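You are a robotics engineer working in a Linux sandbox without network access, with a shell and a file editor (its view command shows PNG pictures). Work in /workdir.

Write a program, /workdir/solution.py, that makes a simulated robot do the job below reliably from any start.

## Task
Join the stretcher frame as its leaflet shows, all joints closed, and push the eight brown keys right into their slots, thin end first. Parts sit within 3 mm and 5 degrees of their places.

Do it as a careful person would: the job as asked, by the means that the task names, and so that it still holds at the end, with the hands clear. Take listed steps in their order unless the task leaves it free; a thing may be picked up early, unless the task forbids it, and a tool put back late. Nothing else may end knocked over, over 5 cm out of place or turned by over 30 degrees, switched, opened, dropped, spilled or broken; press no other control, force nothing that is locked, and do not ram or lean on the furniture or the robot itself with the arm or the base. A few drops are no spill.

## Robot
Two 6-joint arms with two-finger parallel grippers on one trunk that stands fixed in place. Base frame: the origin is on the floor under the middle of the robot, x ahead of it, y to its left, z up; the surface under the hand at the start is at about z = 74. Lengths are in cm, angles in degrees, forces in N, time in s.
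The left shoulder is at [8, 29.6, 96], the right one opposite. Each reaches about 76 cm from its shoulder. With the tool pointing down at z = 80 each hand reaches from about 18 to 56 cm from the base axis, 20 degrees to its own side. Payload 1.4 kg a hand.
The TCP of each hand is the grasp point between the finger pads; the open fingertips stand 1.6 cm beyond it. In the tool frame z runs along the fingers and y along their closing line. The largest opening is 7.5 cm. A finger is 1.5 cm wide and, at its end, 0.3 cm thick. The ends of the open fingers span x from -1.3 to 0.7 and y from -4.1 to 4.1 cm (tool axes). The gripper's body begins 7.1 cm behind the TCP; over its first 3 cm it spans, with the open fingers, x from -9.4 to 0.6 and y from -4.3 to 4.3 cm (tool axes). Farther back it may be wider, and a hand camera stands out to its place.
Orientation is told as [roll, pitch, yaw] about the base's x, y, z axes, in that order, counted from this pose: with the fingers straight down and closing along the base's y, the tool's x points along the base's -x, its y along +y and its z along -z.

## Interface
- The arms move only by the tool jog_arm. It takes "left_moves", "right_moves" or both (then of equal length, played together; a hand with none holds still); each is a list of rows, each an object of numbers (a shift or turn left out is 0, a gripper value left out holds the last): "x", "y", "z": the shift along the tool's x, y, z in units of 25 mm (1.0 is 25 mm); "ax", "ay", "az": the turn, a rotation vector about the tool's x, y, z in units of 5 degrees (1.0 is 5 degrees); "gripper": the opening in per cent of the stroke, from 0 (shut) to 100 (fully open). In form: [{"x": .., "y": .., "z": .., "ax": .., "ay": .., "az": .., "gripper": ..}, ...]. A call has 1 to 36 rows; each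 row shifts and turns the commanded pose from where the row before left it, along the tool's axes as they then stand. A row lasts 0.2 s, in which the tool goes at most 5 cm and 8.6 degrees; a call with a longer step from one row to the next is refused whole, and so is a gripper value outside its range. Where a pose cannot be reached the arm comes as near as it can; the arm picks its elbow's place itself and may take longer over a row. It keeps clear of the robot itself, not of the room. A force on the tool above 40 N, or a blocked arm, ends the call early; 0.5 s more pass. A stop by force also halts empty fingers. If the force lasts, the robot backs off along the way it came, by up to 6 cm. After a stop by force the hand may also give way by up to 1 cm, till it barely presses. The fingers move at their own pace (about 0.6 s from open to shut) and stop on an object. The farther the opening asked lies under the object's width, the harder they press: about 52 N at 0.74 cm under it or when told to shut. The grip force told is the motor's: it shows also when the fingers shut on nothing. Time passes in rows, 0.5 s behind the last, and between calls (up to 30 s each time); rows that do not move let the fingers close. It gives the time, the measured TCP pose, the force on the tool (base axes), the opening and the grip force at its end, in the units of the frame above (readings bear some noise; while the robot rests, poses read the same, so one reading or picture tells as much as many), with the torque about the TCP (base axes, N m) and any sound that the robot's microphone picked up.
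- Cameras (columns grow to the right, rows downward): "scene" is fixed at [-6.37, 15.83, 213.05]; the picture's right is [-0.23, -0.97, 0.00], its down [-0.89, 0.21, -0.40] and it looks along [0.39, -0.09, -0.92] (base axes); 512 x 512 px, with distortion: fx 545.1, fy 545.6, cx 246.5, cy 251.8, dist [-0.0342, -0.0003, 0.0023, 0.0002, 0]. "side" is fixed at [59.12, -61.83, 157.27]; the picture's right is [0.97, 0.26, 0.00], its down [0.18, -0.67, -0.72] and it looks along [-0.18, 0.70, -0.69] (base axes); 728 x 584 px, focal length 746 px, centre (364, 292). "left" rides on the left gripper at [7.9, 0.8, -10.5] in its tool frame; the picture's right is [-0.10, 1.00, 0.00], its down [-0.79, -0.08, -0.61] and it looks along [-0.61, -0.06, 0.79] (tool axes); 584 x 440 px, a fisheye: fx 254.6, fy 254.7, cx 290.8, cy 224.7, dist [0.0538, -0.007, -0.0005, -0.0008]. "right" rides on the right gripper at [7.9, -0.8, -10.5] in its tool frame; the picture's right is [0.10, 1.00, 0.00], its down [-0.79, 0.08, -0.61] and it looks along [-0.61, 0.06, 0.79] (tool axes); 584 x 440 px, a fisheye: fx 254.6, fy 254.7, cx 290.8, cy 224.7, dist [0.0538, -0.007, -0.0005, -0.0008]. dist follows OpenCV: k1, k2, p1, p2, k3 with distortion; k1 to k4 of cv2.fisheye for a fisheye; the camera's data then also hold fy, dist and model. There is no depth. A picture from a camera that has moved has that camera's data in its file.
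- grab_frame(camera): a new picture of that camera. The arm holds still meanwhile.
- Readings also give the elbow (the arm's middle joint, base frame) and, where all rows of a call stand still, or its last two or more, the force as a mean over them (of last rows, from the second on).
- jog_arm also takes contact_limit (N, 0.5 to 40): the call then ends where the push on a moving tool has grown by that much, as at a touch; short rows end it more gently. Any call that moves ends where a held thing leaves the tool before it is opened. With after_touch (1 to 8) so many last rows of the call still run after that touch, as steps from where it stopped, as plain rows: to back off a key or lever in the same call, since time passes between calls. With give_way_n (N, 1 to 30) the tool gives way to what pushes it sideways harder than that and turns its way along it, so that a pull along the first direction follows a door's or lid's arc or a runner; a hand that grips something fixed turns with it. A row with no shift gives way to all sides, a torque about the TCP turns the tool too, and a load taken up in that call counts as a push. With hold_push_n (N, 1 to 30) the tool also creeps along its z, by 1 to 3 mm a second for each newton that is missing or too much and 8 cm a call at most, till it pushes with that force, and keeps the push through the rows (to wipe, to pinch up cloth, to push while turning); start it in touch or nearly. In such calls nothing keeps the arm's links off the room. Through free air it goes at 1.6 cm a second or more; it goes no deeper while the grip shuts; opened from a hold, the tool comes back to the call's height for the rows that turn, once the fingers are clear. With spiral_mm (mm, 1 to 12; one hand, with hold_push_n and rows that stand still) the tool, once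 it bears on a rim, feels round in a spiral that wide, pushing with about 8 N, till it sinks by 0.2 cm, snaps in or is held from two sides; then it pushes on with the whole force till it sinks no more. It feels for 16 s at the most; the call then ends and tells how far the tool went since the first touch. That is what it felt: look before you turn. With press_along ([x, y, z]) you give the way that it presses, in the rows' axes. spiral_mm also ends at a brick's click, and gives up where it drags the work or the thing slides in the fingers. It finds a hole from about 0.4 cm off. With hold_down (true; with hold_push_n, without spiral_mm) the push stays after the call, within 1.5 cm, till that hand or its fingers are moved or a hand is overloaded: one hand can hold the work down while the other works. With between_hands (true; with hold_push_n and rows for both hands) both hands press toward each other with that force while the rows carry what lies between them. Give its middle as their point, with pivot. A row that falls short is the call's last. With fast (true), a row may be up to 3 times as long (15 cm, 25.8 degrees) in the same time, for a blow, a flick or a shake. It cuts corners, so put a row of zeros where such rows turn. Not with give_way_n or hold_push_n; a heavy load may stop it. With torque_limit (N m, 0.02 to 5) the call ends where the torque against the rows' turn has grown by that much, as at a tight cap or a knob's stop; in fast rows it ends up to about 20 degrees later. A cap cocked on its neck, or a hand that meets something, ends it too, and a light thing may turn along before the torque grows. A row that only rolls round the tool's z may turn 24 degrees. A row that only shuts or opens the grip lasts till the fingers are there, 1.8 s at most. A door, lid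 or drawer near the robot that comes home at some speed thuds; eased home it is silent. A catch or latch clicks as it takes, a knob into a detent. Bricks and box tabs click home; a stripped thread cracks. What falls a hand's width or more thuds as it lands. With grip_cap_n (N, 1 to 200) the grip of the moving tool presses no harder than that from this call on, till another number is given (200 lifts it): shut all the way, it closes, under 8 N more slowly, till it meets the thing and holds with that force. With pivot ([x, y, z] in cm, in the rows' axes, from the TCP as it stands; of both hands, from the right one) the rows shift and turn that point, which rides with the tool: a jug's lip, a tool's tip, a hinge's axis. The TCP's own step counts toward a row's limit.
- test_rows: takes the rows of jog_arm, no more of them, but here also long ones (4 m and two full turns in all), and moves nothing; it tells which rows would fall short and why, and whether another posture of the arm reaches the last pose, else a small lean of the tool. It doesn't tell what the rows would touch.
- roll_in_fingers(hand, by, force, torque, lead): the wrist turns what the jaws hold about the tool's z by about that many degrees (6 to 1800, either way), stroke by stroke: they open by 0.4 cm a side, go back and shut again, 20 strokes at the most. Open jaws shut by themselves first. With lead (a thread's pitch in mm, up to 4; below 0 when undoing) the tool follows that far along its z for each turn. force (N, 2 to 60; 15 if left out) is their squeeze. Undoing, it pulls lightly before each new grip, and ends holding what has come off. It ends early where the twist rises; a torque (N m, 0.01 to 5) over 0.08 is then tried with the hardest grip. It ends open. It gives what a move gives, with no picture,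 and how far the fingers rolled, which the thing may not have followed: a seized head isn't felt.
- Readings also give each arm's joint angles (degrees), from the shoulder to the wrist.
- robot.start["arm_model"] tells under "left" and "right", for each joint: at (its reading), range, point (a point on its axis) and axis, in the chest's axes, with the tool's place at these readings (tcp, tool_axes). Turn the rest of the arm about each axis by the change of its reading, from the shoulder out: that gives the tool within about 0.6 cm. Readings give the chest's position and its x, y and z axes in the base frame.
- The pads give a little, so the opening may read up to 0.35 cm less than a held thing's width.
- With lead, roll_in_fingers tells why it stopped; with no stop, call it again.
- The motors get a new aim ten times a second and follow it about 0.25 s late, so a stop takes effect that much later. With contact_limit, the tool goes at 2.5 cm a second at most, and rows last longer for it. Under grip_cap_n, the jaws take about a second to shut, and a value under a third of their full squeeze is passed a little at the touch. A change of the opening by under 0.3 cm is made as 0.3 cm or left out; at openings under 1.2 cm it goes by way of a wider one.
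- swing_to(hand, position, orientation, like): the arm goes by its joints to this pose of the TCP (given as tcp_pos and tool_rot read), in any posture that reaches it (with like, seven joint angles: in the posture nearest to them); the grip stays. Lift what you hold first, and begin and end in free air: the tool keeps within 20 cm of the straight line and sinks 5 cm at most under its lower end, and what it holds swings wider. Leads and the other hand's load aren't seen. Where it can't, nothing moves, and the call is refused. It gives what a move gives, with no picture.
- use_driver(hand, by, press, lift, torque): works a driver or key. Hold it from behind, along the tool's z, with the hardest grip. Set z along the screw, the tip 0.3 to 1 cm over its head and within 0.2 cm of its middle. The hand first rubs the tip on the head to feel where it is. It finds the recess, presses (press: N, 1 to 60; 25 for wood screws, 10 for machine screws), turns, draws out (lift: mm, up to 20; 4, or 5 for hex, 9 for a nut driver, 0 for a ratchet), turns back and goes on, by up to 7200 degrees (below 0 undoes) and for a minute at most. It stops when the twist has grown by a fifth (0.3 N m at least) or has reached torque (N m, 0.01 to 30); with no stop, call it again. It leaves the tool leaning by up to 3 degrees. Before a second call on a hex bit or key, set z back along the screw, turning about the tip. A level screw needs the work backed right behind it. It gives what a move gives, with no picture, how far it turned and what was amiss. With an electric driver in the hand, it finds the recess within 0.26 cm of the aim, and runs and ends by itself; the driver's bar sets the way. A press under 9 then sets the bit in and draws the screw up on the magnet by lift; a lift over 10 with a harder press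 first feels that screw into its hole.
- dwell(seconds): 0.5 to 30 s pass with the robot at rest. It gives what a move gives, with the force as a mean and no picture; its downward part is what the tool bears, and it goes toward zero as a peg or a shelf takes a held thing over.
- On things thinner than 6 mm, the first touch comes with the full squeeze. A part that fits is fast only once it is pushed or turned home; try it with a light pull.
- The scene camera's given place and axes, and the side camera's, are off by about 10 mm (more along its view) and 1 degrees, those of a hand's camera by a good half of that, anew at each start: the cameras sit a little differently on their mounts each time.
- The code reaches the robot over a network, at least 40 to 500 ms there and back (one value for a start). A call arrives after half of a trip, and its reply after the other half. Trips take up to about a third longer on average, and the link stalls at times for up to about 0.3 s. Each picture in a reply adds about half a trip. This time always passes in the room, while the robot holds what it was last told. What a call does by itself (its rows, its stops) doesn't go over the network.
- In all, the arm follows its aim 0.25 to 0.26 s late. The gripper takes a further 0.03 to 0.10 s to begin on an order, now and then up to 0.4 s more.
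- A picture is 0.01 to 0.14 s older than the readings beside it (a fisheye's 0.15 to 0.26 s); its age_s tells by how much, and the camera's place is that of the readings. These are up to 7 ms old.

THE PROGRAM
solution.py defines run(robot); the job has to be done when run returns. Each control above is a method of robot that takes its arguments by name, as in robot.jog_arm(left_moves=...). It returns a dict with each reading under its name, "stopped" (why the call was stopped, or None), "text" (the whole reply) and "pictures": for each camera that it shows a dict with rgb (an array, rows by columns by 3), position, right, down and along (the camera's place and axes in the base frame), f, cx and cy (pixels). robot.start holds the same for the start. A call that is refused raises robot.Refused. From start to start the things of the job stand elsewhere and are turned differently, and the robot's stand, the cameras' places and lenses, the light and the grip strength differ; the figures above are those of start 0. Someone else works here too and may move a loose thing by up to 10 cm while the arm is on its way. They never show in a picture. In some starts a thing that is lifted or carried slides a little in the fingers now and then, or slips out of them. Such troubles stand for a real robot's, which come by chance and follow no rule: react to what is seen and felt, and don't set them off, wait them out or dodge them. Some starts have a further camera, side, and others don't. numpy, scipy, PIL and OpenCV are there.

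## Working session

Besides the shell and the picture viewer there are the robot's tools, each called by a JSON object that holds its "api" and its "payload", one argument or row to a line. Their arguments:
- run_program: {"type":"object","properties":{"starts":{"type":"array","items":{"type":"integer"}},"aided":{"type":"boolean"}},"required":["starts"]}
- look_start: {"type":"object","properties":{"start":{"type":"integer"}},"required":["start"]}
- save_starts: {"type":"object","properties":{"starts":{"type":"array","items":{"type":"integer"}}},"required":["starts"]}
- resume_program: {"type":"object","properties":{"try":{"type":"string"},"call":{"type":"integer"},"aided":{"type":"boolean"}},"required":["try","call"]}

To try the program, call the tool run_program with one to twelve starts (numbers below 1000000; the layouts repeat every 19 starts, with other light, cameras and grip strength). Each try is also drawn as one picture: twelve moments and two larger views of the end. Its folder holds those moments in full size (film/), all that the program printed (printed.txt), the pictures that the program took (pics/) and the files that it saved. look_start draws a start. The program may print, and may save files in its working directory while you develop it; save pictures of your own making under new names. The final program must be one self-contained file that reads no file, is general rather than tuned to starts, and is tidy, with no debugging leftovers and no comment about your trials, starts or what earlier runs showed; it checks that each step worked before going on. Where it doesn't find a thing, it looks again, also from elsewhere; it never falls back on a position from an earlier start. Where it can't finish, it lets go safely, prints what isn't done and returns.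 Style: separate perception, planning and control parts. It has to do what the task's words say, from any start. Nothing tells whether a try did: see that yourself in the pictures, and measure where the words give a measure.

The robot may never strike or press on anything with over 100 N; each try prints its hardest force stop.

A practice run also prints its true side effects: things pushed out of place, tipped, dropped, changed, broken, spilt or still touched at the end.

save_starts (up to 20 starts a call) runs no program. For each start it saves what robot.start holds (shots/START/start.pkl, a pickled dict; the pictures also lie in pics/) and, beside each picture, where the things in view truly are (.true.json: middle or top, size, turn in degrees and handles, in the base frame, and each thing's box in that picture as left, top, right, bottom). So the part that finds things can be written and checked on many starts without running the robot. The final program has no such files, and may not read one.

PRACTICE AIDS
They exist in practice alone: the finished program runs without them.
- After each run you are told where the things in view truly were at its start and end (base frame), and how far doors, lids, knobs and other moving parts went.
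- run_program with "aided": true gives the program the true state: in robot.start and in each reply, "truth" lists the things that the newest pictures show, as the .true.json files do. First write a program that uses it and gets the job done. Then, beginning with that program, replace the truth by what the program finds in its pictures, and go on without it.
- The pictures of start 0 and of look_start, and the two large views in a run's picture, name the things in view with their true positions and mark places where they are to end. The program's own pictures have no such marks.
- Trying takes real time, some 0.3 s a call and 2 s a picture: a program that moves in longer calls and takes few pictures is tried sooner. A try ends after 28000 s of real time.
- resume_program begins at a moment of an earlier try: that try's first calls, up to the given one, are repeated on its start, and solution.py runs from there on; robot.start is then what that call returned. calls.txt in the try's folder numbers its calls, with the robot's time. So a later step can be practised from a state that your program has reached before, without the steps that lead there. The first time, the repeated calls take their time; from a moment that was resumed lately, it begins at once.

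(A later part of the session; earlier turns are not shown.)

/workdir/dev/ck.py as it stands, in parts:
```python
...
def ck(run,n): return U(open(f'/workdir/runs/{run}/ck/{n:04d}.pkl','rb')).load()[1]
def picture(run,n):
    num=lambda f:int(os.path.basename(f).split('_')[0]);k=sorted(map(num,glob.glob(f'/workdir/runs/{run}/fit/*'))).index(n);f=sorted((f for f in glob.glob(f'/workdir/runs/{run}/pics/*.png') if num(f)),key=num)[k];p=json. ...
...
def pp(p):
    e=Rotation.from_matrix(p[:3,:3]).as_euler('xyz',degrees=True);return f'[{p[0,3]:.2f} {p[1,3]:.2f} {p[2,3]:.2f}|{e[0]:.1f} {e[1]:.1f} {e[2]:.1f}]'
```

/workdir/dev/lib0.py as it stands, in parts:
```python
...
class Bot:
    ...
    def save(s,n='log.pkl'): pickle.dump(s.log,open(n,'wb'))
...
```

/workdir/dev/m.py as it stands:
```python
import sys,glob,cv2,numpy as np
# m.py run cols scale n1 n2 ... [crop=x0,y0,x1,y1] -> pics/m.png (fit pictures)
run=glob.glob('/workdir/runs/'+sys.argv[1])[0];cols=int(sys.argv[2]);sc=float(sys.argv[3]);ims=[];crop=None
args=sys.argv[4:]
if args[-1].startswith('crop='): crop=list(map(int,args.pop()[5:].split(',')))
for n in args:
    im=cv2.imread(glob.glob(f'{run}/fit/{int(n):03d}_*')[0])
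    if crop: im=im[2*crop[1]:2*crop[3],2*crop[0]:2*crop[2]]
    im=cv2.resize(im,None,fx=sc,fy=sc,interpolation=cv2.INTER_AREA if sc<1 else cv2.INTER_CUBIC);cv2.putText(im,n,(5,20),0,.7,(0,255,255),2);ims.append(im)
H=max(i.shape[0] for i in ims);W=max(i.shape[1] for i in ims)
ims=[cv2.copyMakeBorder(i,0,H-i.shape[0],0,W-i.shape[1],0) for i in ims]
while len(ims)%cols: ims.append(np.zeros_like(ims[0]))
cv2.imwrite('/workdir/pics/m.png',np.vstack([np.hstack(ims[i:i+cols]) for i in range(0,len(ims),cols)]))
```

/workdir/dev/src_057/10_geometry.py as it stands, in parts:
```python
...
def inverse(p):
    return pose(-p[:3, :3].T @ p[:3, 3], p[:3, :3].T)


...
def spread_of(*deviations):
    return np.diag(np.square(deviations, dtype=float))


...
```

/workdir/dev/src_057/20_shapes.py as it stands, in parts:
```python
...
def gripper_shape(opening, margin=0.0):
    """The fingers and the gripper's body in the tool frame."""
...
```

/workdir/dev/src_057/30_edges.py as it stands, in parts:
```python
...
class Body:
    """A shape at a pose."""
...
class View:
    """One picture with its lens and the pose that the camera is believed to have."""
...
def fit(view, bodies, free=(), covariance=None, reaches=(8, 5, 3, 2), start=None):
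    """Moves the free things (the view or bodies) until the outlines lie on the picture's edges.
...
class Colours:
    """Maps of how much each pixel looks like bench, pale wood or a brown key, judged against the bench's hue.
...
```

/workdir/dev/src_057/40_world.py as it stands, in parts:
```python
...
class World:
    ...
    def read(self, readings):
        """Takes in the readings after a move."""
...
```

```bash
cd /workdir && cat src/40_world.py | sed -n 1,400p
```

```text
# ======================================================================================
# Perception: one Kalman filter over the arms' errors, the fixed camera and the parts
# ======================================================================================


class Thing(Body):
    """A part that the filter follows. While it rides in a hand (holder) or in a bar (host), grip is its pose there."""

    def __init__(self, shape, state):
        super().__init__(shape, None)
        self.state = state
        self.lost = True
        self.holder = self.host = self.grip = None
        self.facing = 0.0       # evidence that its holes face the way that its pose says
        self.narrow = 0.0       # evidence that it is the brace
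        self.stamp = 0.0        # evidence that it bears the stamp
        self.tumbled = False    # it may have rolled over since it was last in a hand
        self.driven = False     # it is a key that the jaws have felt to be home

    @property
    def base(self):
        """The frame that it rides in, if any."""
        return self.holder.tool if self.holder else self.host.pose if self.host else None

    @property
    def gripped_axis(self):
        """Which of its level axes lies along the fingers' closing line."""
        return np.abs(self.grip[1, :2]).argmax()


class HandModel:
    """Where a tool truly is, as a linear function of unknown joint offsets, sag, play and mounting errors."""

    SPREAD = np.concatenate([[0.8, 0.8, 0.8, 1.6, 1.6, 1.6],      # joint offsets
                             [0.05, 0.06, 0.3, 0.3],              # sag under gravity
                             [0.04] * 6,                          # play
                             [0.15, 0.15, 0.15, 0.3, 0.3, 0.3],   # tool
                             [1.0, 1.0, 0.3, 0.2, 0.2, 0.9],      # arm's base
                             [0.06, 0.06],                        # link lengths
                             [0.05, 0.05, 0.04, 0.1, 0.1, 0.1]])  # what changes from place to place

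    def __init__(self, kinematics):
        self.kinematics = kinematics
        self.values = np.zeros(len(self.SPREAD))
        self.values[10:16] = -0.06
        self.play = np.zeros(6)
        self.joints = self.reading = self.state = None
        self.mount = self.lens = None
        self.opening = 7.5

    def follow(self, joints):
        """Notes on which side of its play each joint lies."""
        if self.joints is not None:
            self.play = np.clip(self.play + (joints - self.joints) / 0.1, -1, 1)
        self.joints = joints

    def effects(self, reading, joints):
        _, axes, points = self.kinematics.forward(joints)
        tcp, matrix = reading[:3, 3], reading[:3, :3]
        turns = np.vstack([np.radians(np.cross(axes, tcp - points).T), axes.T])
        loads = (((points[1] + points[2]) / 2, 1.3, 1), ((points[2] + points[3]) / 2, 1.0, 2),
                 (points[4], 0.6, 3), (apply(reading, (-4, 0, -10)), 1.0, 5))
        torque = [sum(mass * axes[j] @ np.cross(centre - points[j], -0.0981 * UP)
                      for centre, mass, last in loads if j <= last) for j in range(1, 5)]
        links = np.vstack([unit(np.diff(points[1:4], axis=0)).T, np.zeros((3, 2))])
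        return np.hstack([turns, turns[:, 1:5] * torque, turns * self.play, both(matrix),
                          lever(tcp - points[0]), links, np.eye(6)])

    @property
    def tool(self):
        return nudged(self.reading, self.effects(self.reading, self.joints) @ self.values)

    def tool_at(self, joints):
        reading = self.kinematics.forward(joints)[0]
        return nudged(reading, self.effects(reading, joints) @ self.values)

    def reading_for(self, tool):
        """The reading at which the tool will truly have this pose."""
        reading = tool
        for _ in range(3):
            joints = self.kinematics.solve(reading)
            joints[2] = max(joints[2], 20.0)
            reading = nudged(tool, -self.effects(reading, joints) @ self.values)
        return reading

    def joints_for(self, tools):
        """About the joint angles that will be read at these true poses."""
        base = self.kinematics.base
        stand = nudged(pose(base), self.values[22:28]) @ pose(-base)
        mount = nudged(pose(), self.values[16:22])
        return self.kinematics.solve(inverse(stand) @ tools @ inverse(mount)) - self.values[:6]

    def margins(self, tools):
        return self.kinematics.margin(self.joints_for(tools))

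    def bulk(self):
        """Rough shapes of the whole arm, to know what it hides from other cameras."""
        _, _, points = self.kinematics.forward(self.joints)
        tool = self.tool
        bodies = [Body(gripper_shape(round(self.opening, 1), 0.3), tool, traced=False),
                  Body(WRIST_SHAPE, tool, traced=False)]
        for a, b in zip(points[1:3], points[2:4]):
            x = unit(b - a)
            y = unit(np.cross(UP, x))
            bodies.append(Body(LINK_SHAPE, pose((a + b) / 2, np.stack([x, y, np.cross(x, y)], 1)), traced=False))
        return bodies


WRIST_SHAPE = Shape([(box(-11, 2, -6, 6, -28, -12) + box(0, 10, -2.5, 2.5, -16, -8.5), UNKNOWN)], 5.0)
LINK_SHAPE = Shape([(box(-17, 17, -4.5, 4.5, -5, 5), UNKNOWN)], 5.0)


class World:
    """What is believed about the arms and the parts, with one joint covariance."""

    def __init__(self, start):
        self.covariance = np.zeros((0, 0))
        chest = pose(start["chest position"], Rotation.from_matrix(np.array(start["chest axes"]).T).as_matrix())
        self.hands = {name: HandModel(Kinematics(start["arm_model"][name], chest)) for name in HANDS}
        for hand in self.hands.values():
            hand.state = self.extend(spread_of(*hand.SPREAD))
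        self.scene_pose = View(start["pictures"]["scene"]).pose
        self.scene_state = self.extend(spread_of(0.8, 0.8, 1.3, 0.7, 0.7, 0.7))
        self.all = [Thing(shape, self.extend(np.zeros((6, 6))))
                    for shape in [RACK] + [LONG] * 2 + [SHORT] * 3 + [KEY] * 8]
        self.rack, self.longs, self.pieces, self.keys = self.all[0], self.all[1:3], self.all[3:6], self.all[6:]
        self.joined = []        # the parts that are in the frame
        self.read(start)
        for name in HANDS:
            self.calibrate_mount(name, start["pictures"][name])

    @property
    def things(self):
        return [thing for thing in self.all if not thing.lost and not (thing.host and thing.host.lost)]

    @property
    def loose_bars(self):
        return [bar for bar in self.longs + self.pieces if not (bar.lost or bar.holder or bar in self.joined)]

    def extend(self, block):
        old, new = len(self.covariance), len(block)
        self.covariance = np.pad(self.covariance, (0, new))
        self.covariance[old:, old:] = block
        return slice(old, old + new)

    def read(self, readings):
        """Takes in the readings after a move."""
        for name, hand in self.hands.items():
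            turn = Rotation.from_euler("xyz", readings[name + "_tool_rot"], degrees=True).as_matrix()
            reading = pose(readings[name + "_tcp_pos"], turn @ TOOL_DOWN)
            if hand.reading is not None:
                step = difference(reading, hand.reading)
                kept = np.exp(-norm(step[:3]) / 8 - norm(step[3:]) / 25)
                local = slice(hand.state.stop - 6, hand.state.stop)
                hand.values[-6:] *= kept
                self.covariance[local] *= kept
                self.covariance[:, local] *= kept
                self.covariance[local, local] += (1 - kept ** 2) * spread_of(*hand.SPREAD[-6:])
            joints = hand.kinematics.solve(reading)
            if joints[2] < 22:
                joints = np.array(readings[name + "_joint angles"])[hand.kinematics.used]
            hand.reading, hand.opening = reading, readings[name + "_grip_width"]
            hand.follow(joints)
        self.carry()

    def carry(self):
        for thing in self.things:
            if thing.grip is not None:
                thing.pose = thing.base @ thing.grip

    def shift(self, things, step):
        for thing in things:
            thing.pose = shifted(thing.pose, step)
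        self.carry()

    def through_hand(self, hand, point):
        """How the state moves a frame that rides on a tool."""
        rows = np.zeros((6, len(self.covariance)))
        rows[:, hand.state] = lever(point - hand.tool[:3, 3]) @ hand.effects(hand.reading, hand.joints)
        return rows

    def through_base(self, thing):
        """How the state moves a thing by moving what it rides in."""
        if thing.holder:
            return self.through_hand(thing.holder, thing.pose[:3, 3])
        return lever(thing.pose[:3, 3] - thing.host.pose[:3, 3]) @ self.dependence(thing.host)

    def dependence(self, thing):
        """How the state moves a thing."""
        if thing.grip is None:
            return np.eye(len(self.covariance))[thing.state]
        rows = self.through_base(thing)
        rows[:, thing.state] = both(thing.base[:3, :3])
        return rows

    def deviation(self, thing):
        rows = self.dependence(thing)
        return np.sqrt(np.diag(rows @ self.covariance @ rows.T))

    def restate(self, thing, rows):
        change = np.eye(len(self.covariance))
        change[thing.state] = rows
        self.covariance = change @ self.covariance @ change.T

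    def attach(self, thing, hand=None, bar=None):
        """From now on the thing moves with the hand, or with the bar."""
        rows = self.dependence(thing)
        thing.holder, thing.host = hand, bar
        self.restate(thing, both(thing.base[:3, :3].T) @ (rows - self.through_base(thing)))
        thing.grip = inverse(thing.base) @ thing.pose

    def seat(self, thing, spread):
        """The pads have closed on a thing: they centre it between them and turn it parallel to them."""
        grip, axis = thing.grip, thing.gripped_axis
        middle = apply(grip, apply(inverse(grip), (0, 0, 1)) * np.eye(3)[1 - axis])
        turn = np.degrees(np.cross(grip[:3, axis], (0, np.sign(grip[1, axis]), 0)))
        thing.grip = pose(middle * (1, 0, 1), rot(turn)) @ pose(-middle) @ grip
        self.carry()
        self.loosen([thing], spread + np.abs(np.r_[middle * (0, 0.3, 0), 0.3 * turn]), thing.holder.tool)

    def detach(self, thing):
        self.restate(thing, self.dependence(thing))
        thing.holder = thing.host = thing.grip = None

    def lose(self, thing):
        thing.tumbled |= thing.holder is not None and thing.shape is not KEY
        self.detach(thing)
        thing.lost = True

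    def tie(self, key, bar, where, spread):
        """A key is known to have this pose by its place in a bar."""
        self.put(key, where, np.zeros(6))
        key.host, key.grip = bar, inverse(bar.pose) @ where
        self.loosen([key], spread, where)

    def loosen(self, things, spread, frame=None):
        """The things may have moved together by this spread, told in a frame (else about their middle)."""
        if frame is None:
            frame = pose(np.mean([t.pose[:3, 3] for t in things], 0))
        effect = np.zeros((len(self.covariance), 6))
        for thing in things:
            axes = np.eye(3) if thing.grip is None else thing.base[:3, :3].T
            effect[thing.state] = both(axes) @ lever(thing.pose[:3, 3] - frame[:3, 3]) @ both(frame[:3, :3])
        self.covariance += effect @ spread_of(*spread) @ effect.T

    def put(self, thing, where, spread):
        """Forgets what was known of a loose thing's pose and takes this one."""
        self.covariance[thing.state] = self.covariance[:, thing.state] = 0
        self.covariance[thing.state, thing.state] = spread_of(*spread)
        thing.holder = thing.host = thing.grip = None
        thing.pose, thing.lost, thing.driven = where, False, False
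        self.carry()

    def correct(self, step):
        for hand in self.hands.values():
            hand.values += step[hand.state]
        self.scene_pose = nudged(self.scene_pose, step[self.scene_state])
        for thing in self.things:
            if thing.grip is None:
                thing.pose = nudged(thing.pose, step[thing.state])
            else:
                thing.grip = nudged(thing.grip, step[thing.state])
        self.carry()

    def measure(self, rows, surprise, spread):
        """Takes in a direct measurement: rows times the state's error is surprise."""
        gain = self.covariance @ rows.T @ np.linalg.inv(rows @ self.covariance @ rows.T + spread_of(*spread))
        self.covariance = self.covariance - gain @ rows @ self.covariance
        self.correct(gain @ surprise)

    def rest(self, things, height):
        """These things lie level at this height."""
        for thing in things:
            surprise = difference(level(thing.pose, height), thing.pose)[2:5]
            self.measure(self.dependence(thing)[2:5], surprise, (0.005, 0.05, 0.05))

    def calibrate_mount(self, name, picture):
        """Finds how the hand's camera sits on the tool from the outline of the fingers."""
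        hand, view = self.hands[name], View(picture)
        fingers = Body(gripper_shape(round(hand.opening, 1)), inverse(view.pose) @ hand.reading, rides=True)
        fit(view, [fingers], [fingers], spread_of(0.5, 0.5, 0.7, 0.3, 0.3, 0.3), (25, 15, 8, 4, 2, 2))
        hand.mount, hand.lens = inverse(fingers.pose), view

    def view_of(self, camera, picture):
        """The picture as a view, with the bodies that hide things from it."""
        view = View(picture)
        view.hand, view.colours = self.hands.get(camera), Colours(view)
        view.covers = [body for name, hand in self.hands.items() if name != camera for body in hand.bulk()]
        if view.hand:
            fingers = gripper_shape(round(view.hand.opening, 1), 0.05)
            view.covers.append(Body(fingers, inverse(view.hand.mount), rides=True, traced=False))
        self.update(view)
        return view

    def update(self, view):
        """Gives a view its camera's pose, how the state moves that, and the bodies, all as now believed."""
        self.carry()
        if view.hand:
            view.pose = view.hand.tool @ view.hand.mount
            view.rows = self.through_hand(view.hand, view.pose[:3, 3])
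        else:
            view.pose, view.rows = self.scene_pose, np.eye(len(self.covariance))[self.scene_state]
        view.bodies = self.things + view.covers

    def first_guess(self, view):
        """The camera's pose, searched for widely if it is only roughly known against the things."""
        loose = [thing for thing in self.things if not (thing.host or thing).holder]
        pivot = view.hand.tool[:3, 3] if view.hand else view.pose[:3, 3]
        sways = []
        for thing in loose:
            rows = (lever(pivot - view.pose[:3, 3]) @ view.rows
                    - lever(pivot - thing.pose[:3, 3]) @ self.dependence(thing))
            sways.append(np.sqrt(np.diag(rows @ self.covariance @ rows.T)))
        sway = np.min(sways, 0) if sways else np.zeros(6)
        if not view.hand or sway.max() < 0.5:
            return view.pose
        return inverse(align(view, view.bodies, loose, 1.3 * sway, pivot)) @ view.pose

    def observe(self, view, things, wary=True):
        """Takes in what a view shows of these things. Gives those that should show but don't fit."""
        self.update(view)
        believed = {thing: thing.pose for thing in [view] + self.things}
        guess = view.pose = self.first_guess(view)
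        for thing in self.things:
            thing.traced = thing in things
        counts = np.bincount(Outline(view, view.bodies).body, minlength=len(view.bodies)) if things else ()
        seen = [thing for thing, count in zip(self.things, counts) if count >= 6]
        misfits, eased = [], []
        while seen:
            for thing in self.things:
                thing.traced = thing in seen
            view.pose, free = guess, [view] + seen
            rows = np.vstack([view.rows] + [self.dependence(thing) for thing in seen])
            noise = np.array((0.012, 0.012, 0.008, 0.08, 0.08, 0.08)) * (1 if view.hand else 4)
            prior = rows @ self.covariance @ rows.T + spread_of(*[0.01] * 3, *[0.03] * 3, *np.tile(noise, len(seen)))
            after, view.outline = fit(view, view.bodies, free, prior, (12, 8, 5, 3, 2) if view.hand else (5, 3, 2, 2),
                                      [believed[thing] for thing in free])
            step = np.concatenate([difference(thing.pose, believed[thing]) for thing in free])
            for thing in seen:
                thing.pose = believed[thing]
            poor = [thing for thing in seen if thing.share < self.least_share(view, thing, wary)]
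            moved = self.most_moved(seen, prior, step)
            slid = [thing for thing in seen if thing not in eased and self.has_slid(view, thing)]
            if poor:
                misfits += poor
                seen = [thing for thing in seen if thing not in poor]
            elif moved and moved not in eased:
                eased.append(moved)
                self.unsettle(moved)
            elif slid:
                eased += slid
                for thing in slid:
                    self.loosen([thing], (0.4, 0, 0, 0, 0, 0), thing.pose)
            else:
                gain = self.covariance @ rows.T @ np.linalg.inv(prior)
                self.covariance = self.covariance - gain @ (prior - after) @ gain.T
                self.covariance = (self.covariance + self.covariance.T) / 2
                self.correct(gain @ step)
                break
        view.seen += seen
        self.update(view)
        return misfits

    def unsettle(self, thing):
        """A thing may have moved in the ways that are open to it."""
        if thing.holder:
            self.loosen([thing], (0.4, 0.04, 0.4, 0.4, 3, 3 if thing.shape is KEY else 0.4), thing.holder.tool)
        elif thing.host:
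            self.loosen([thing], (0.4, 0.1, 0.02, 0.3, 1, 3), thing.pose)
        else:
            self.loosen([thing], (0.5, 0.5, 0, 0, 0, 4))

    @staticmethod
    def least_share(view, thing, wary):
        """How much of a thing's outline must be found for the fit to count; a bar that has slid still fits in part."""
        if not view.hand:
            return 0.35
        return 0.75 if wary and thing.holder and thing.shape is not KEY else 0.55

    @staticmethod
    def has_slid(view, thing):
        """Whether a bar's ends don't show where they should; if it has moved along itself, its long edges still fit."""
        outline = view.outline
        mine = (outline.body == view.bodies.index(thing)) & (outline.looks == BENCH).any(0)
        ends = outline.good[mine][np.abs(thing.shape.tangents[outline.number[mine], 0]) < 0.5]
        return view.hand and thing.shape.kind in ROLLED and len(ends) >= 7 and ends.mean() < 0.4

    @staticmethod
    def most_moved(things, prior, step):
        """The thing, if any, whose own motion explains a surprise far beyond what the prior allows."""
        weights = np.linalg.inv(prior)
        pull, gains = weights @ step, []
        for k, thing in enumerate(things, 1):
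            own = 6 * k + (np.arange(6) if thing.holder else np.array([0, 1, 5]))
            gains.append(pull[own] @ np.linalg.solve(weights[np.ix_(own, own)], pull[own]))
        return things[int(np.argmax(gains))] if max(gains) > 40 else None
```

```bash
cd /workdir && awk '/STEP/{n=$2} n>=340 && n<398' runs/058_start345678/log.txt | grep -vE '^ +\[|^$' | cut -c1-200 | head -90; cat dev/ck.py
```

```text
STEP 349 t=502.7 M399 s4[ 0.01  0.19 -0.28] s5[-0.02 -0.03  0.17] b3[0.   0.07 0.23] L2[0.03 0.16 0.1 ] keys 
 close_up
  view [49.54 43.92 76.68]
      #350 l n=10 t=505.9 p=[52.3, 39.17, 85.88] r=[-1.2, -1.5, -78.3] F=[-3.5, -0.5, 0.1] w=7.51 g=0.0 
    look 351 left 0.2s r0:168/174! S1:171/199 L2:160/166 b3:72/78 s4:106/117 s5:7/7! k9:4/9!
  view [49.39 12.34 76.66]
      #352 l n=25 t=512.0 p=[50.39, 14.66, 85.64] r=[-18.5, 2.4, 71.1] F=[1.3, -0.6, -0.4] w=7.51 g=0.0 
    look 353 left 0.2s r0:168/174! S1:153/160 L2:157/196 b3:39/40 s4:106/117! s5:120/121 k9:4/9!
STEP 353 t=512.0 M399 s4[0.   0.03 0.08] s5[-0.04  0.06 -0.05] b3[-0.01  0.02  0.  ] L2[ 0.    0.12 -0.04] keys 
 close_up
STEP 353 t=512.0 M399 s4[0.   0.03 0.08] s5[-0.04  0.06 -0.05] b3[-0.01  0.02  0.  ] L2[ 0.    0.12 -0.04] keys 
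 bring k8[55.05 -15.81 75.87|-0.0 0.0 -89.9]
  take k8[55.05 -15.81 75.87|-0.0 0.0 -89.9] right hold(at-1.9 flip0 p0 sk0)
      #354 l n=22 t=517.5 p=[17.67, 52.12, 96.43] r=[-1.8, -0.3, 2.0] F=[1.2, 1.1, 0.4] w=7.51 g=0.0 
      #355 r n=25 t=523.2 p=[53.69, -12.65, 80.6] r=[-1.0, -0.2, -88.3] F=[-3.1, -1.3, 0.0] w=3.25 g=0.1 
    look 356 right 0.2s r0:297/334 S1:153/160! L2:157/196! b3:39/40! s4:106/117! s5:120/121!
      #357 r n=4 t=524.8 p=[53.92, -12.78, 79.03] r=[-1.3, -0.3, -88.5] F=[-2.9, -1.1, -0.5] w=3.25 g=0.0 
      #358 r n=1 t=525.6 p=[53.91, -12.63, 78.93] r=[-1.3, -0.3, -88.3] F=[-1.7, -1.9, 0.6] w=3.25 g=0.0 
    look 359 right 0.2s r0:303/343 S1:153/160! L2:157/196! b3:39/40! s4:106/117! s5:120/121!
      #360 r n=1 t=526.7 p=[54.01, -12.74, 78.99] r=[-1.2, -0.2, -88.5] F=[-2.6, -0.1, -0.2] w=3.25 g=0.1 
      #361 r n=1 t=527.5 p=[53.98, -12.73, 78.99] r=[-1.2, -0.2, -88.4] F=[0.5, 0.1, -0.3] w=3.25 g=0.1 
    look 362 right 0.2s r0:314/345 S1:153/160! L2:157/196! b3:39/40! s4:106/117! s5:120/121!
      #363 r n=1 t=528.6 p=[53.93, -12.86, 78.98] r=[-1.3, -0.3, -88.5] F=[3.0, 1.1, -1.2] w=3.25 g=0.0 
      #364 r n=1 t=529.5 p=[53.92, -12.83, 79.09] r=[-1.3, -0.3, -88.5] F=[4.1, 0.7, -0.4] w=3.25 g=0.0 
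      #365 r n=3 t=530.6 p=[53.94, -12.78, 78.33] r=[-1.2, -0.2, -88.5] F=[-2.5, -0.9, 0.2] w=3.25 g=0.0 
      #366 r n=1 t=531.5 p=[53.99, -12.86, 78.23] r=[-1.1, -0.2, -88.6] F=[0.2, 0.1, 0.8] w=3.25 g=0.0 
      #367 r n=1 t=532.2 p=[54.0, -12.84, 78.16] r=[-1.1, -0.2, -88.5] F=[-0.6, -0.2, 0.3] w=3.25 g=0.1 
      #368 r n=6 t=535.8 p=[53.89, -12.9, 77.9] r=[-1.2, -0.2, -88.6] F=[1.2, 1.5, 0.2] w=0.0 g=1.1 
SETBACK 368 the part is not between the fingers ['<genexpr>', 'key_up', 'g', 'bring', 'g', 'take', 'check_grip']
      #369 r n=2 t=537.2 p=[54.02, -12.87, 78.04] r=[-1.0, -0.2, -88.6] F=[-2.0, 0.0, 0.1] w=2.61 g=0.0 
      #370 r n=5 t=538.8 p=[53.93, -12.79, 80.99] r=[-1.2, -0.2, -88.5] F=[0.1, -0.7, -0.4] w=2.61 g=0.0 
    look 371 right 0.8s r0:295/338 S1:153/160! L2:157/196! b3:39/40! s4:106/117! s5:120/121!
STEP 371 t=538.8 M399 s4[0.   0.03 0.08] s5[-0.04  0.06 -0.05] b3[-0.01  0.02  0.  ] L2[ 0.    0.12 -0.04] keys 
 bring k7[49.83 -15.83 75.87|-0.0 0.0 -90.0]
  take k7[49.83 -15.83 75.87|-0.0 0.0 -90.0] right hold(at-2.1 flip1 p0 sk0)
      #372 r n=29 t=546.3 p=[48.84, -13.48, 80.67] r=[1.3, 0.7, 91.5] F=[0.4, -0.3, -0.1] w=3.19 g=0.0 
    look 373 right 0.2s r0:316/411 S1:153/160! L2:157/196! b3:39/40! s4:106/117! s5:120/121!
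      #374 r n=4 t=548.1 p=[49.14, -13.31, 79.41] r=[1.0, 0.5, 91.5] F=[0.1, -0.3, 1.4] w=3.19 g=0.0 
      #375 r n=1 t=548.8 p=[49.04, -13.36, 79.16] r=[1.1, 0.6, 91.5] F=[0.3, -0.3, -0.1] w=3.19 g=0.0 
    look 376 right 0.2s r0:325/436 S1:153/160! L2:157/196! b3:39/40! s4:106/117! s5:120/121!
    look 377 right 0.2s r0:332/437 S1:153/160! L2:157/196! b3:39/40! s4:106/117! s5:120/121!
      #378 r n=3 t=550.7 p=[49.06, -13.28, 78.02] r=[1.1, 0.6, 91.6] F=[-2.5, -2.6, -0.5] w=3.19 g=0.0 
      #379 r n=6 t=554.1 p=[49.04, -13.2, 77.93] r=[1.2, 0.7, 91.6] F=[1.0, 0.3, 0.5] w=0.0 g=10.5 
SETBACK 379 the part is not between the fingers ['<genexpr>', 'key_up', 'g', 'bring', 'g', 'take', 'check_grip']
      #380 r n=2 t=555.3 p=[49.15, -13.15, 77.99] r=[1.1, 0.6, 91.6] F=[-2.3, -0.7, -0.3] w=2.61 g=0.1 
      #381 r n=5 t=556.9 p=[49.09, -13.15, 81.09] r=[1.2, 0.7, 91.7] F=[0.5, 0.1, -0.8] w=2.61 g=0.2 
    look 382 right 0.9s r0:305/421 S1:153/160! L2:157/196! b3:39/40! s4:106/117! s5:120/121!
STEP 382 t=556.9 M399 s4[0.   0.03 0.08] s5[-0.04  0.06 -0.05] b3[-0.01  0.02  0.  ] L2[ 0.    0.12 -0.04] keys 
 bring k13[60.25 -15.81 75.87|0.0 0.0 -90.0]
  take k13[60.25 -15.81 75.87|0.0 0.0 -90.0] right hold(at-1.9 flip0 p0 sk16)
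      #383 r n=29 t=564.5 p=[58.0, -12.49, 81.06] r=[14.9, -0.8, -87.9] F=[-0.4, 0.0, 0.5] w=3.19 g=0.1 
    look 384 right 0.2s r0:332/363 S1:153/160! L2:157/196! b3:39/40! s4:106/117! s5:120/121!
      #385 r n=4 t=566.2 p=[58.15, -12.86, 79.51] r=[15.0, -0.6, -88.9] F=[-0.4, -0.5, 0.2] w=3.19 g=0.0 
    look 386 right 0.2s r0:348/383 S1:153/160! L2:157/196! b3:39/40! s4:106/117! s5:120/121!
      #387 r n=1 t=567.3 p=[58.03, -12.93, 79.29] r=[14.9, -0.6, -88.9] F=[2.5, 0.4, -0.8] w=3.19 g=0.2 
      #388 r n=1 t=568.0 p=[58.15, -12.93, 79.34] r=[15.0, -0.6, -88.9] F=[-1.7, -0.1, -0.6] w=3.19 g=0.0 
    look 389 right 0.2s r0:354/388 S1:153/160! L2:157/196! b3:39/40! s4:106/117! s5:120/121!
      #390 r n=1 t=569.1 p=[58.14, -12.92, 79.34] r=[15.0, -0.6, -88.9] F=[-2.8, -0.2, 0.4] w=3.19 g=0.1 
      #391 r n=1 t=569.9 p=[58.35, -12.84, 79.65] r=[15.4, -0.5, -88.9] F=[-1.9, -0.1, -1.0] w=3.19 g=0.1 
      #392 r n=1 t=570.8 p=[58.03, -12.98, 79.27] r=[14.8, -0.6, -88.9] F=[1.6, 0.6, 0.8] w=3.19 g=0.1 
      #393 r n=4 t=572.2 p=[58.57, -12.88, 77.97] r=[14.9, -0.6, -89.0] F=[-2.4, -1.1, 0.8] w=3.19 g=0.1 
      #394 r n=1 t=573.0 p=[58.62, -12.89, 77.85] r=[14.8, -0.6, -89.0] F=[-2.7, -0.3, 0.1] w=3.19 g=0.0 
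      #395 r n=6 t=576.5 p=[58.69, -12.89, 77.7] r=[15.0, -0.4, -89.0] F=[-0.8, -0.2, -0.4] w=0.0 g=39.1 
SETBACK 395 the part is not between the fingers ['<genexpr>', 'key_up', 'g', 'bring', 'g', 'take', 'check_grip']
      #396 r n=2 t=577.7 p=[58.78, -12.87, 77.78] r=[15.2, -0.4, -89.1] F=[-1.0, 0.4, -0.1] w=2.61 g=0.1 
      #397 r n=6 t=579.5 p=[57.61, -12.78, 81.34] r=[15.0, -0.4, -88.8] F=[0.8, 0.0, -1.4] w=2.61 g=0.1 
    look 398 right 0.8s r0:328/376 S1:153/160! L2:157/196! b3:39/40! s4:106/117! s5:120/121!
exec(open('/workdir/dev/lib.py').read())
from PIL import Image
R_LONG,R_SHORT,R_BRACE=ROLLED.values()
class U(pickle.Unpickler):
    def persistent_load(s,p): return None if p[0]=='robot' else globals()[p[1]]
def ck(run,n): return U(open(f'/workdir/runs/{run}/ck/{n:04d}.pkl','rb')).load()[1]
def picture(run,n):
    num=lambda f:int(os.path.basename(f).split('_')[0]);k=sorted(map(num,glob.glob(f'/workdir/runs/{run}/fit/*'))).index(n);f=sorted((f for f in glob.glob(f'/workdir/runs/{run}/pics/*.png') if num(f)),key=num)[k];p=json.load(open(f[:-3]+'json'));p['rgb']=np.array(Image.open(f).convert('RGB'));return p,f.split('_')[-1][:-4]
def PP(x,y,z,a,b,c): return pose((x,y,z),Rotation.from_euler('xyz',(a,b,c),degrees=True).as_matrix())
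def pp(p):
    e=Rotation.from_matrix(p[:3,:3]).as_euler('xyz',degrees=True);return f'[{p[0,3]:.2f} {p[1,3]:.2f} {p[2,3]:.2f}|{e[0]:.1f} {e[1]:.1f} {e[2]:.1f}]'
```

```bash
cd /workdir && cat > /tmp/a.py <<'E'
exec(open('/workdir/dev/ck.py').read())
import glob
for run in ['058_start345678']+sorted(os.path.basename(d) for d in glob.glob('/workdir/runs/056_*')):
    ns=sorted(int(os.path.basename(f)[:4]) for f in glob.glob(f'/workdir/runs/{run}/ck/*'))
    J=ck(run,ns[0]);W=J.world
    print(run,*[n[0]+pp(h.mount) for n,h in W.hands.items()])
E
python3 /tmp/a.py; python3 dev/m.py 058_start345678 2 0.8 362 371 376 382
```

```text
058_start345678 l[7.85 0.92 -10.42|-37.8 0.2 95.7] r[7.94 -1.65 -10.54|-37.8 -0.0 84.4]
056_start101 l[7.56 1.04 -10.19|-37.6 0.5 95.7] r[8.30 -1.12 -10.24|-37.7 -0.1 84.3]
056_start102 l[7.70 1.01 -10.42|-37.7 0.4 95.8] r[7.57 -1.03 -10.43|-37.9 0.0 84.5]
056_start103 l[7.61 0.78 -9.61|-37.6 0.0 95.5] r[7.71 -0.65 -9.52|-37.7 0.1 84.4]
056_start104 l[8.74 1.19 -11.24|-37.3 -0.1 95.7] r[8.09 -0.64 -9.93|-37.8 0.5 84.6]
056_start105 l[8.15 0.90 -9.73|-38.1 -0.1 95.6] r[8.02 -0.36 -10.36|-37.6 0.4 84.5]
056_start106 l[8.83 0.85 -11.46|-37.8 -0.4 95.5] r[7.59 -0.41 -10.19|-37.8 0.5 84.7]
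056_start107 l[7.97 1.08 -10.35|-37.7 1.0 96.0] r[7.56 -1.09 -9.84|-37.5 -0.0 84.4]
056_start109 l[8.72 0.57 -10.58|-37.8 0.3 95.8] r[7.65 -0.71 -10.63|-37.7 -0.0 84.4]
056_start110 l[8.78 0.66 -10.55|-37.4 0.5 95.8] r[8.01 -0.61 -10.59|-37.6 -0.0 84.4]
056_start96 l[8.06 0.99 -10.37|-37.7 -0.0 95.6] r[7.78 -0.80 -10.32|-37.7 -0.4 84.3]
056_start98 l[8.41 0.25 -10.09|-37.6 -0.1 95.6] r[8.32 -0.62 -11.87|-37.6 0.0 84.4]
056_start99 l[7.77 0.85 -10.91|-37.6 0.2 95.7] r[7.91 -0.67 -9.95|-37.8 -0.3 84.2]
```

View /workdir/pics/m.png

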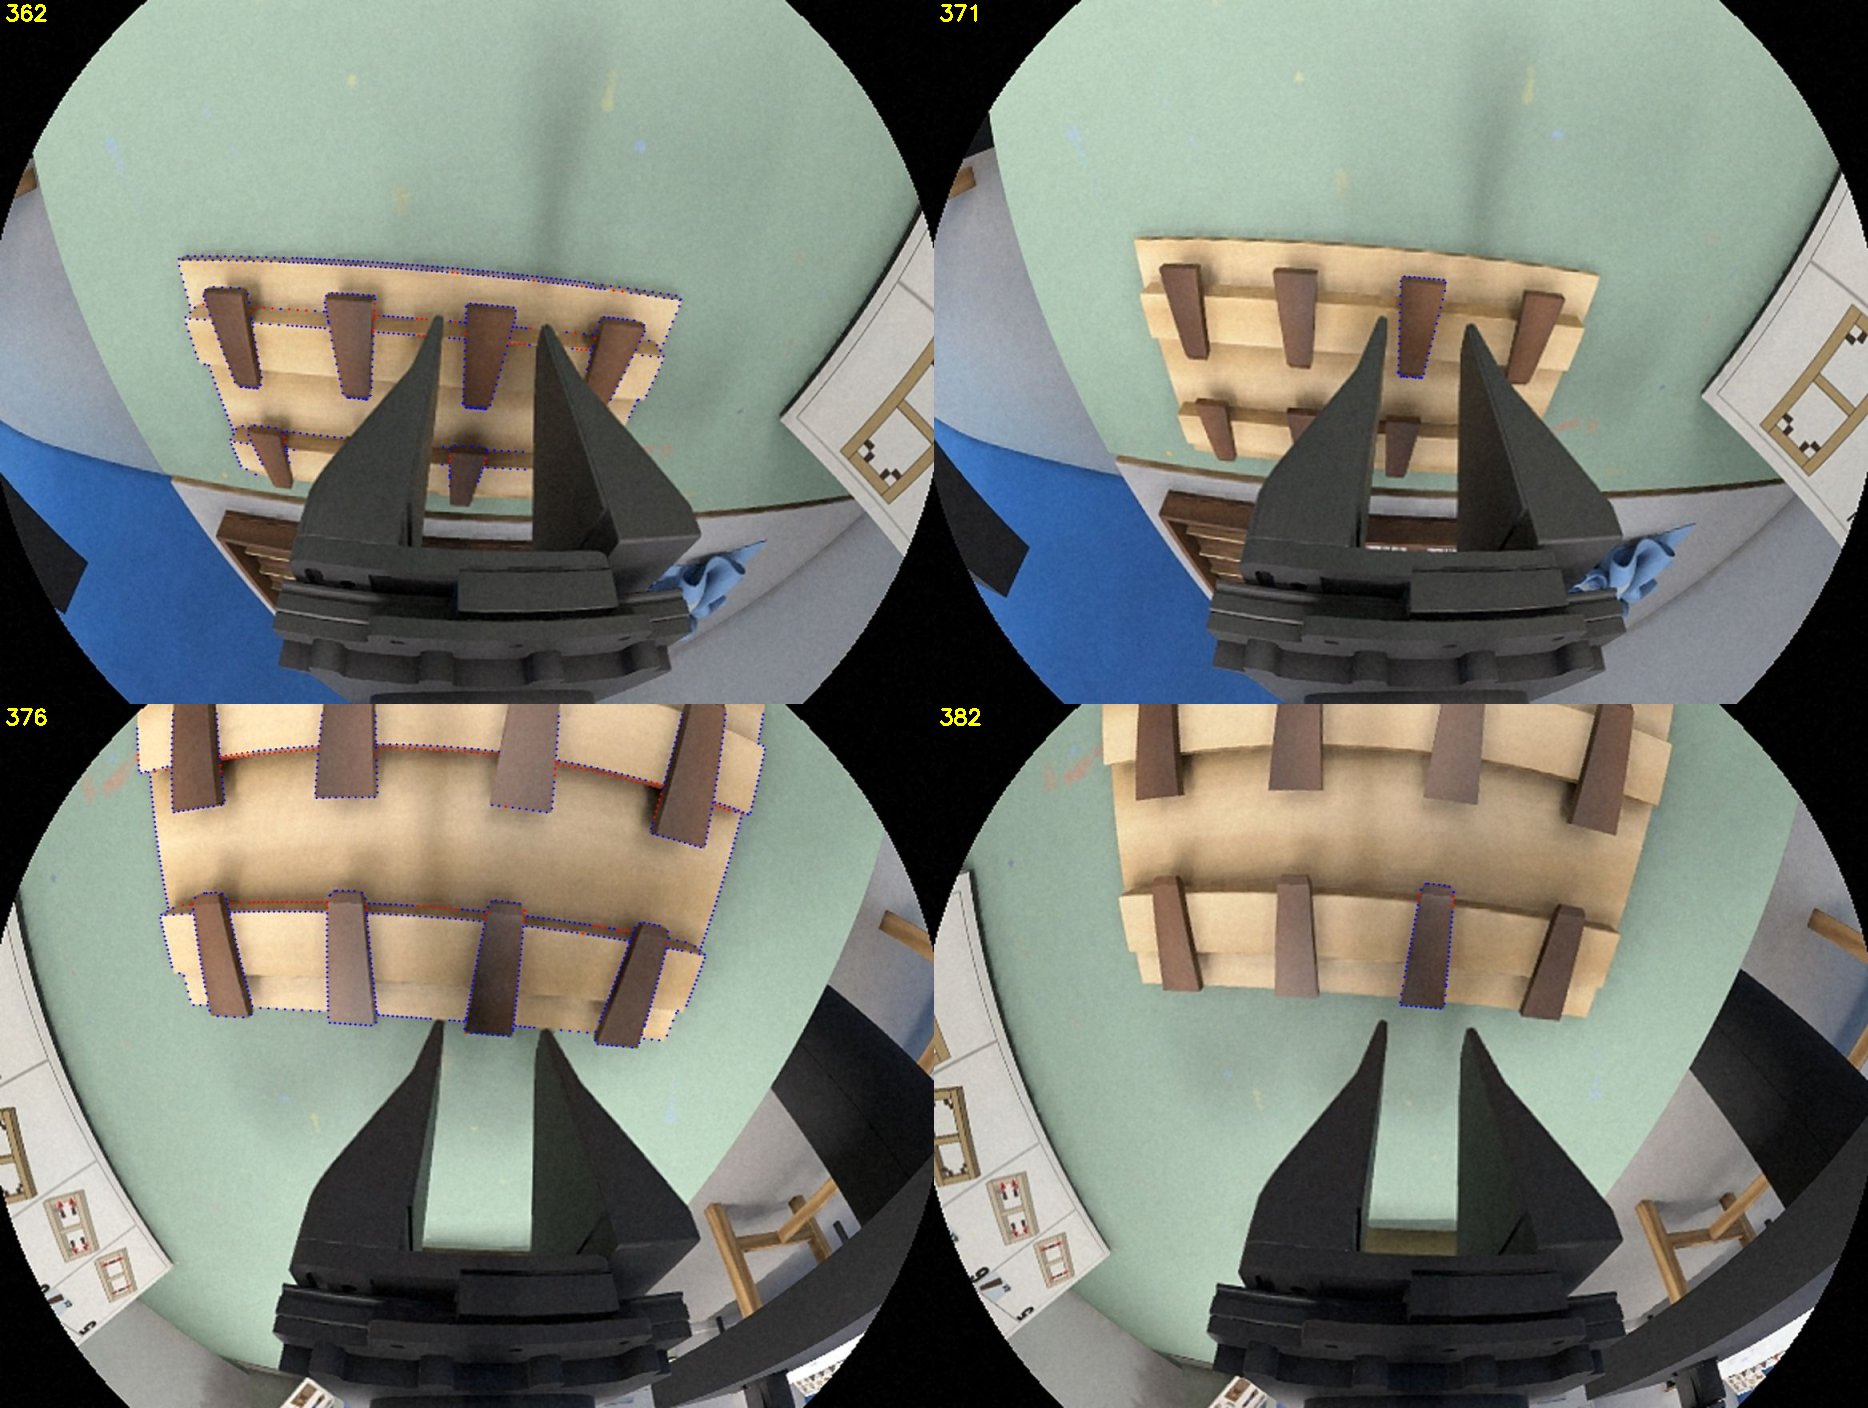

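```bash
cd /workdir && cat > /tmp/a.py <<'E'
exec(open('/workdir/dev/ck.py').read())
run='058_start345678'
J=ck(run,353);W=J.world
ims=[]
def load(f):
    p=json.load(open(f[:-3]+'json'));p['rgb']=np.array(Image.open(f).convert('RGB'));return p
def draw(view,o):
    im=cv2.resize(view.rgb.astype(np.uint8),None,fx=2,fy=2,interpolation=cv2.INTER_CUBIC)
    for p,k in zip(o.target-o.error[:,None]*o.normals,o.good):
        cv2.circle(im,tuple(np.rint(((p+.5)*2-.5)*16).astype(int).tolist()),18,(0,255,255) if k else (255,0,0),-1,cv2.LINE_AA,4)
    return im[330:]
print(sorted(os.listdir(f'/workdir/runs/{run}/pics'))[:10])
h=W.hands['right']
for name,opening,p in [('start',7.5,load(f'/workdir/runs/{run}/pics/000_right.png'))]+[(n,o,picture(run,n)[0]) for n,o in ((362,3.25),(376,3.19),(382,2.61))]:
    view=View(p);view.colours=Colours(view)
    fingers=Body(gripper_shape(round(opening,1)),inverse(h.mount),rides=True)
    _,o=fit(view,[fingers],[fingers],spread_of(0.5,0.5,0.7,0.3,0.3,0.3),(25,15,8,4,2,2))
    print(name,pp(inverse(fingers.pose)),fingers.matched,fingers.shown)
    ims.append(draw(view,o))
Image.fromarray(np.vstack([np.hstack(ims[:2]),np.hstack(ims[2:])])).save('/workdir/pics/m.png')
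E
python3 /tmp/a.py; sed -n 1,144p src/20_shapes.py | grep -n -i -A32 "def gripper_shape"
```

```text
['000_left.json', '000_left.png', '000_right.json', '000_right.png', '000_scene.json', '000_scene.png', '000_side.json', '000_side.png', '004_scene.json', '004_scene.png']
start [7.63 -1.56 -9.69|-37.7 -0.1 84.5] 101 131
362 [7.48 -1.49 -9.54|-37.5 -0.2 84.6] 94 106
376 [7.57 -1.53 -9.67|-37.5 -0.2 84.5] 102 103
382 [7.58 -1.52 -9.70|-37.5 -0.2 84.5] 102 103
130:def gripper_shape(opening, margin=0.0):
131-    """The fingers and the gripper's body in the tool frame."""
132-    fingers = []
133-    for s in (-1, 1):
134-        rings = [(z + margin, x0 - margin, x1 + margin, s * (opening / 2 + inner - margin),
135-                  s * (opening / 2 + outer + margin)) for z, x0, x1, inner, outer in FINGER_SECTIONS]
136-        fingers += [b[:, [1, 2, 0]] for b in loft(rings)]
137-    base = FINGER_SECTIONS[0][0] + 0.3
138-    reach = max(opening / 2 + 3.0, 5.2)
139-    roots = [box(-9.4, 1.0, *sorted((s * (opening / 2 - 0.1), s * (opening / 2 + 3.0))), -7.0, base)[0]
140-             for s in (-1, 1)]
141-    body = box(-9.4, 1.2, -reach, reach, -20.0, -5.9)
142-    return Shape([(fingers, FINGER), (roots + body, UNKNOWN)], 0.1)
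143-
144-
```

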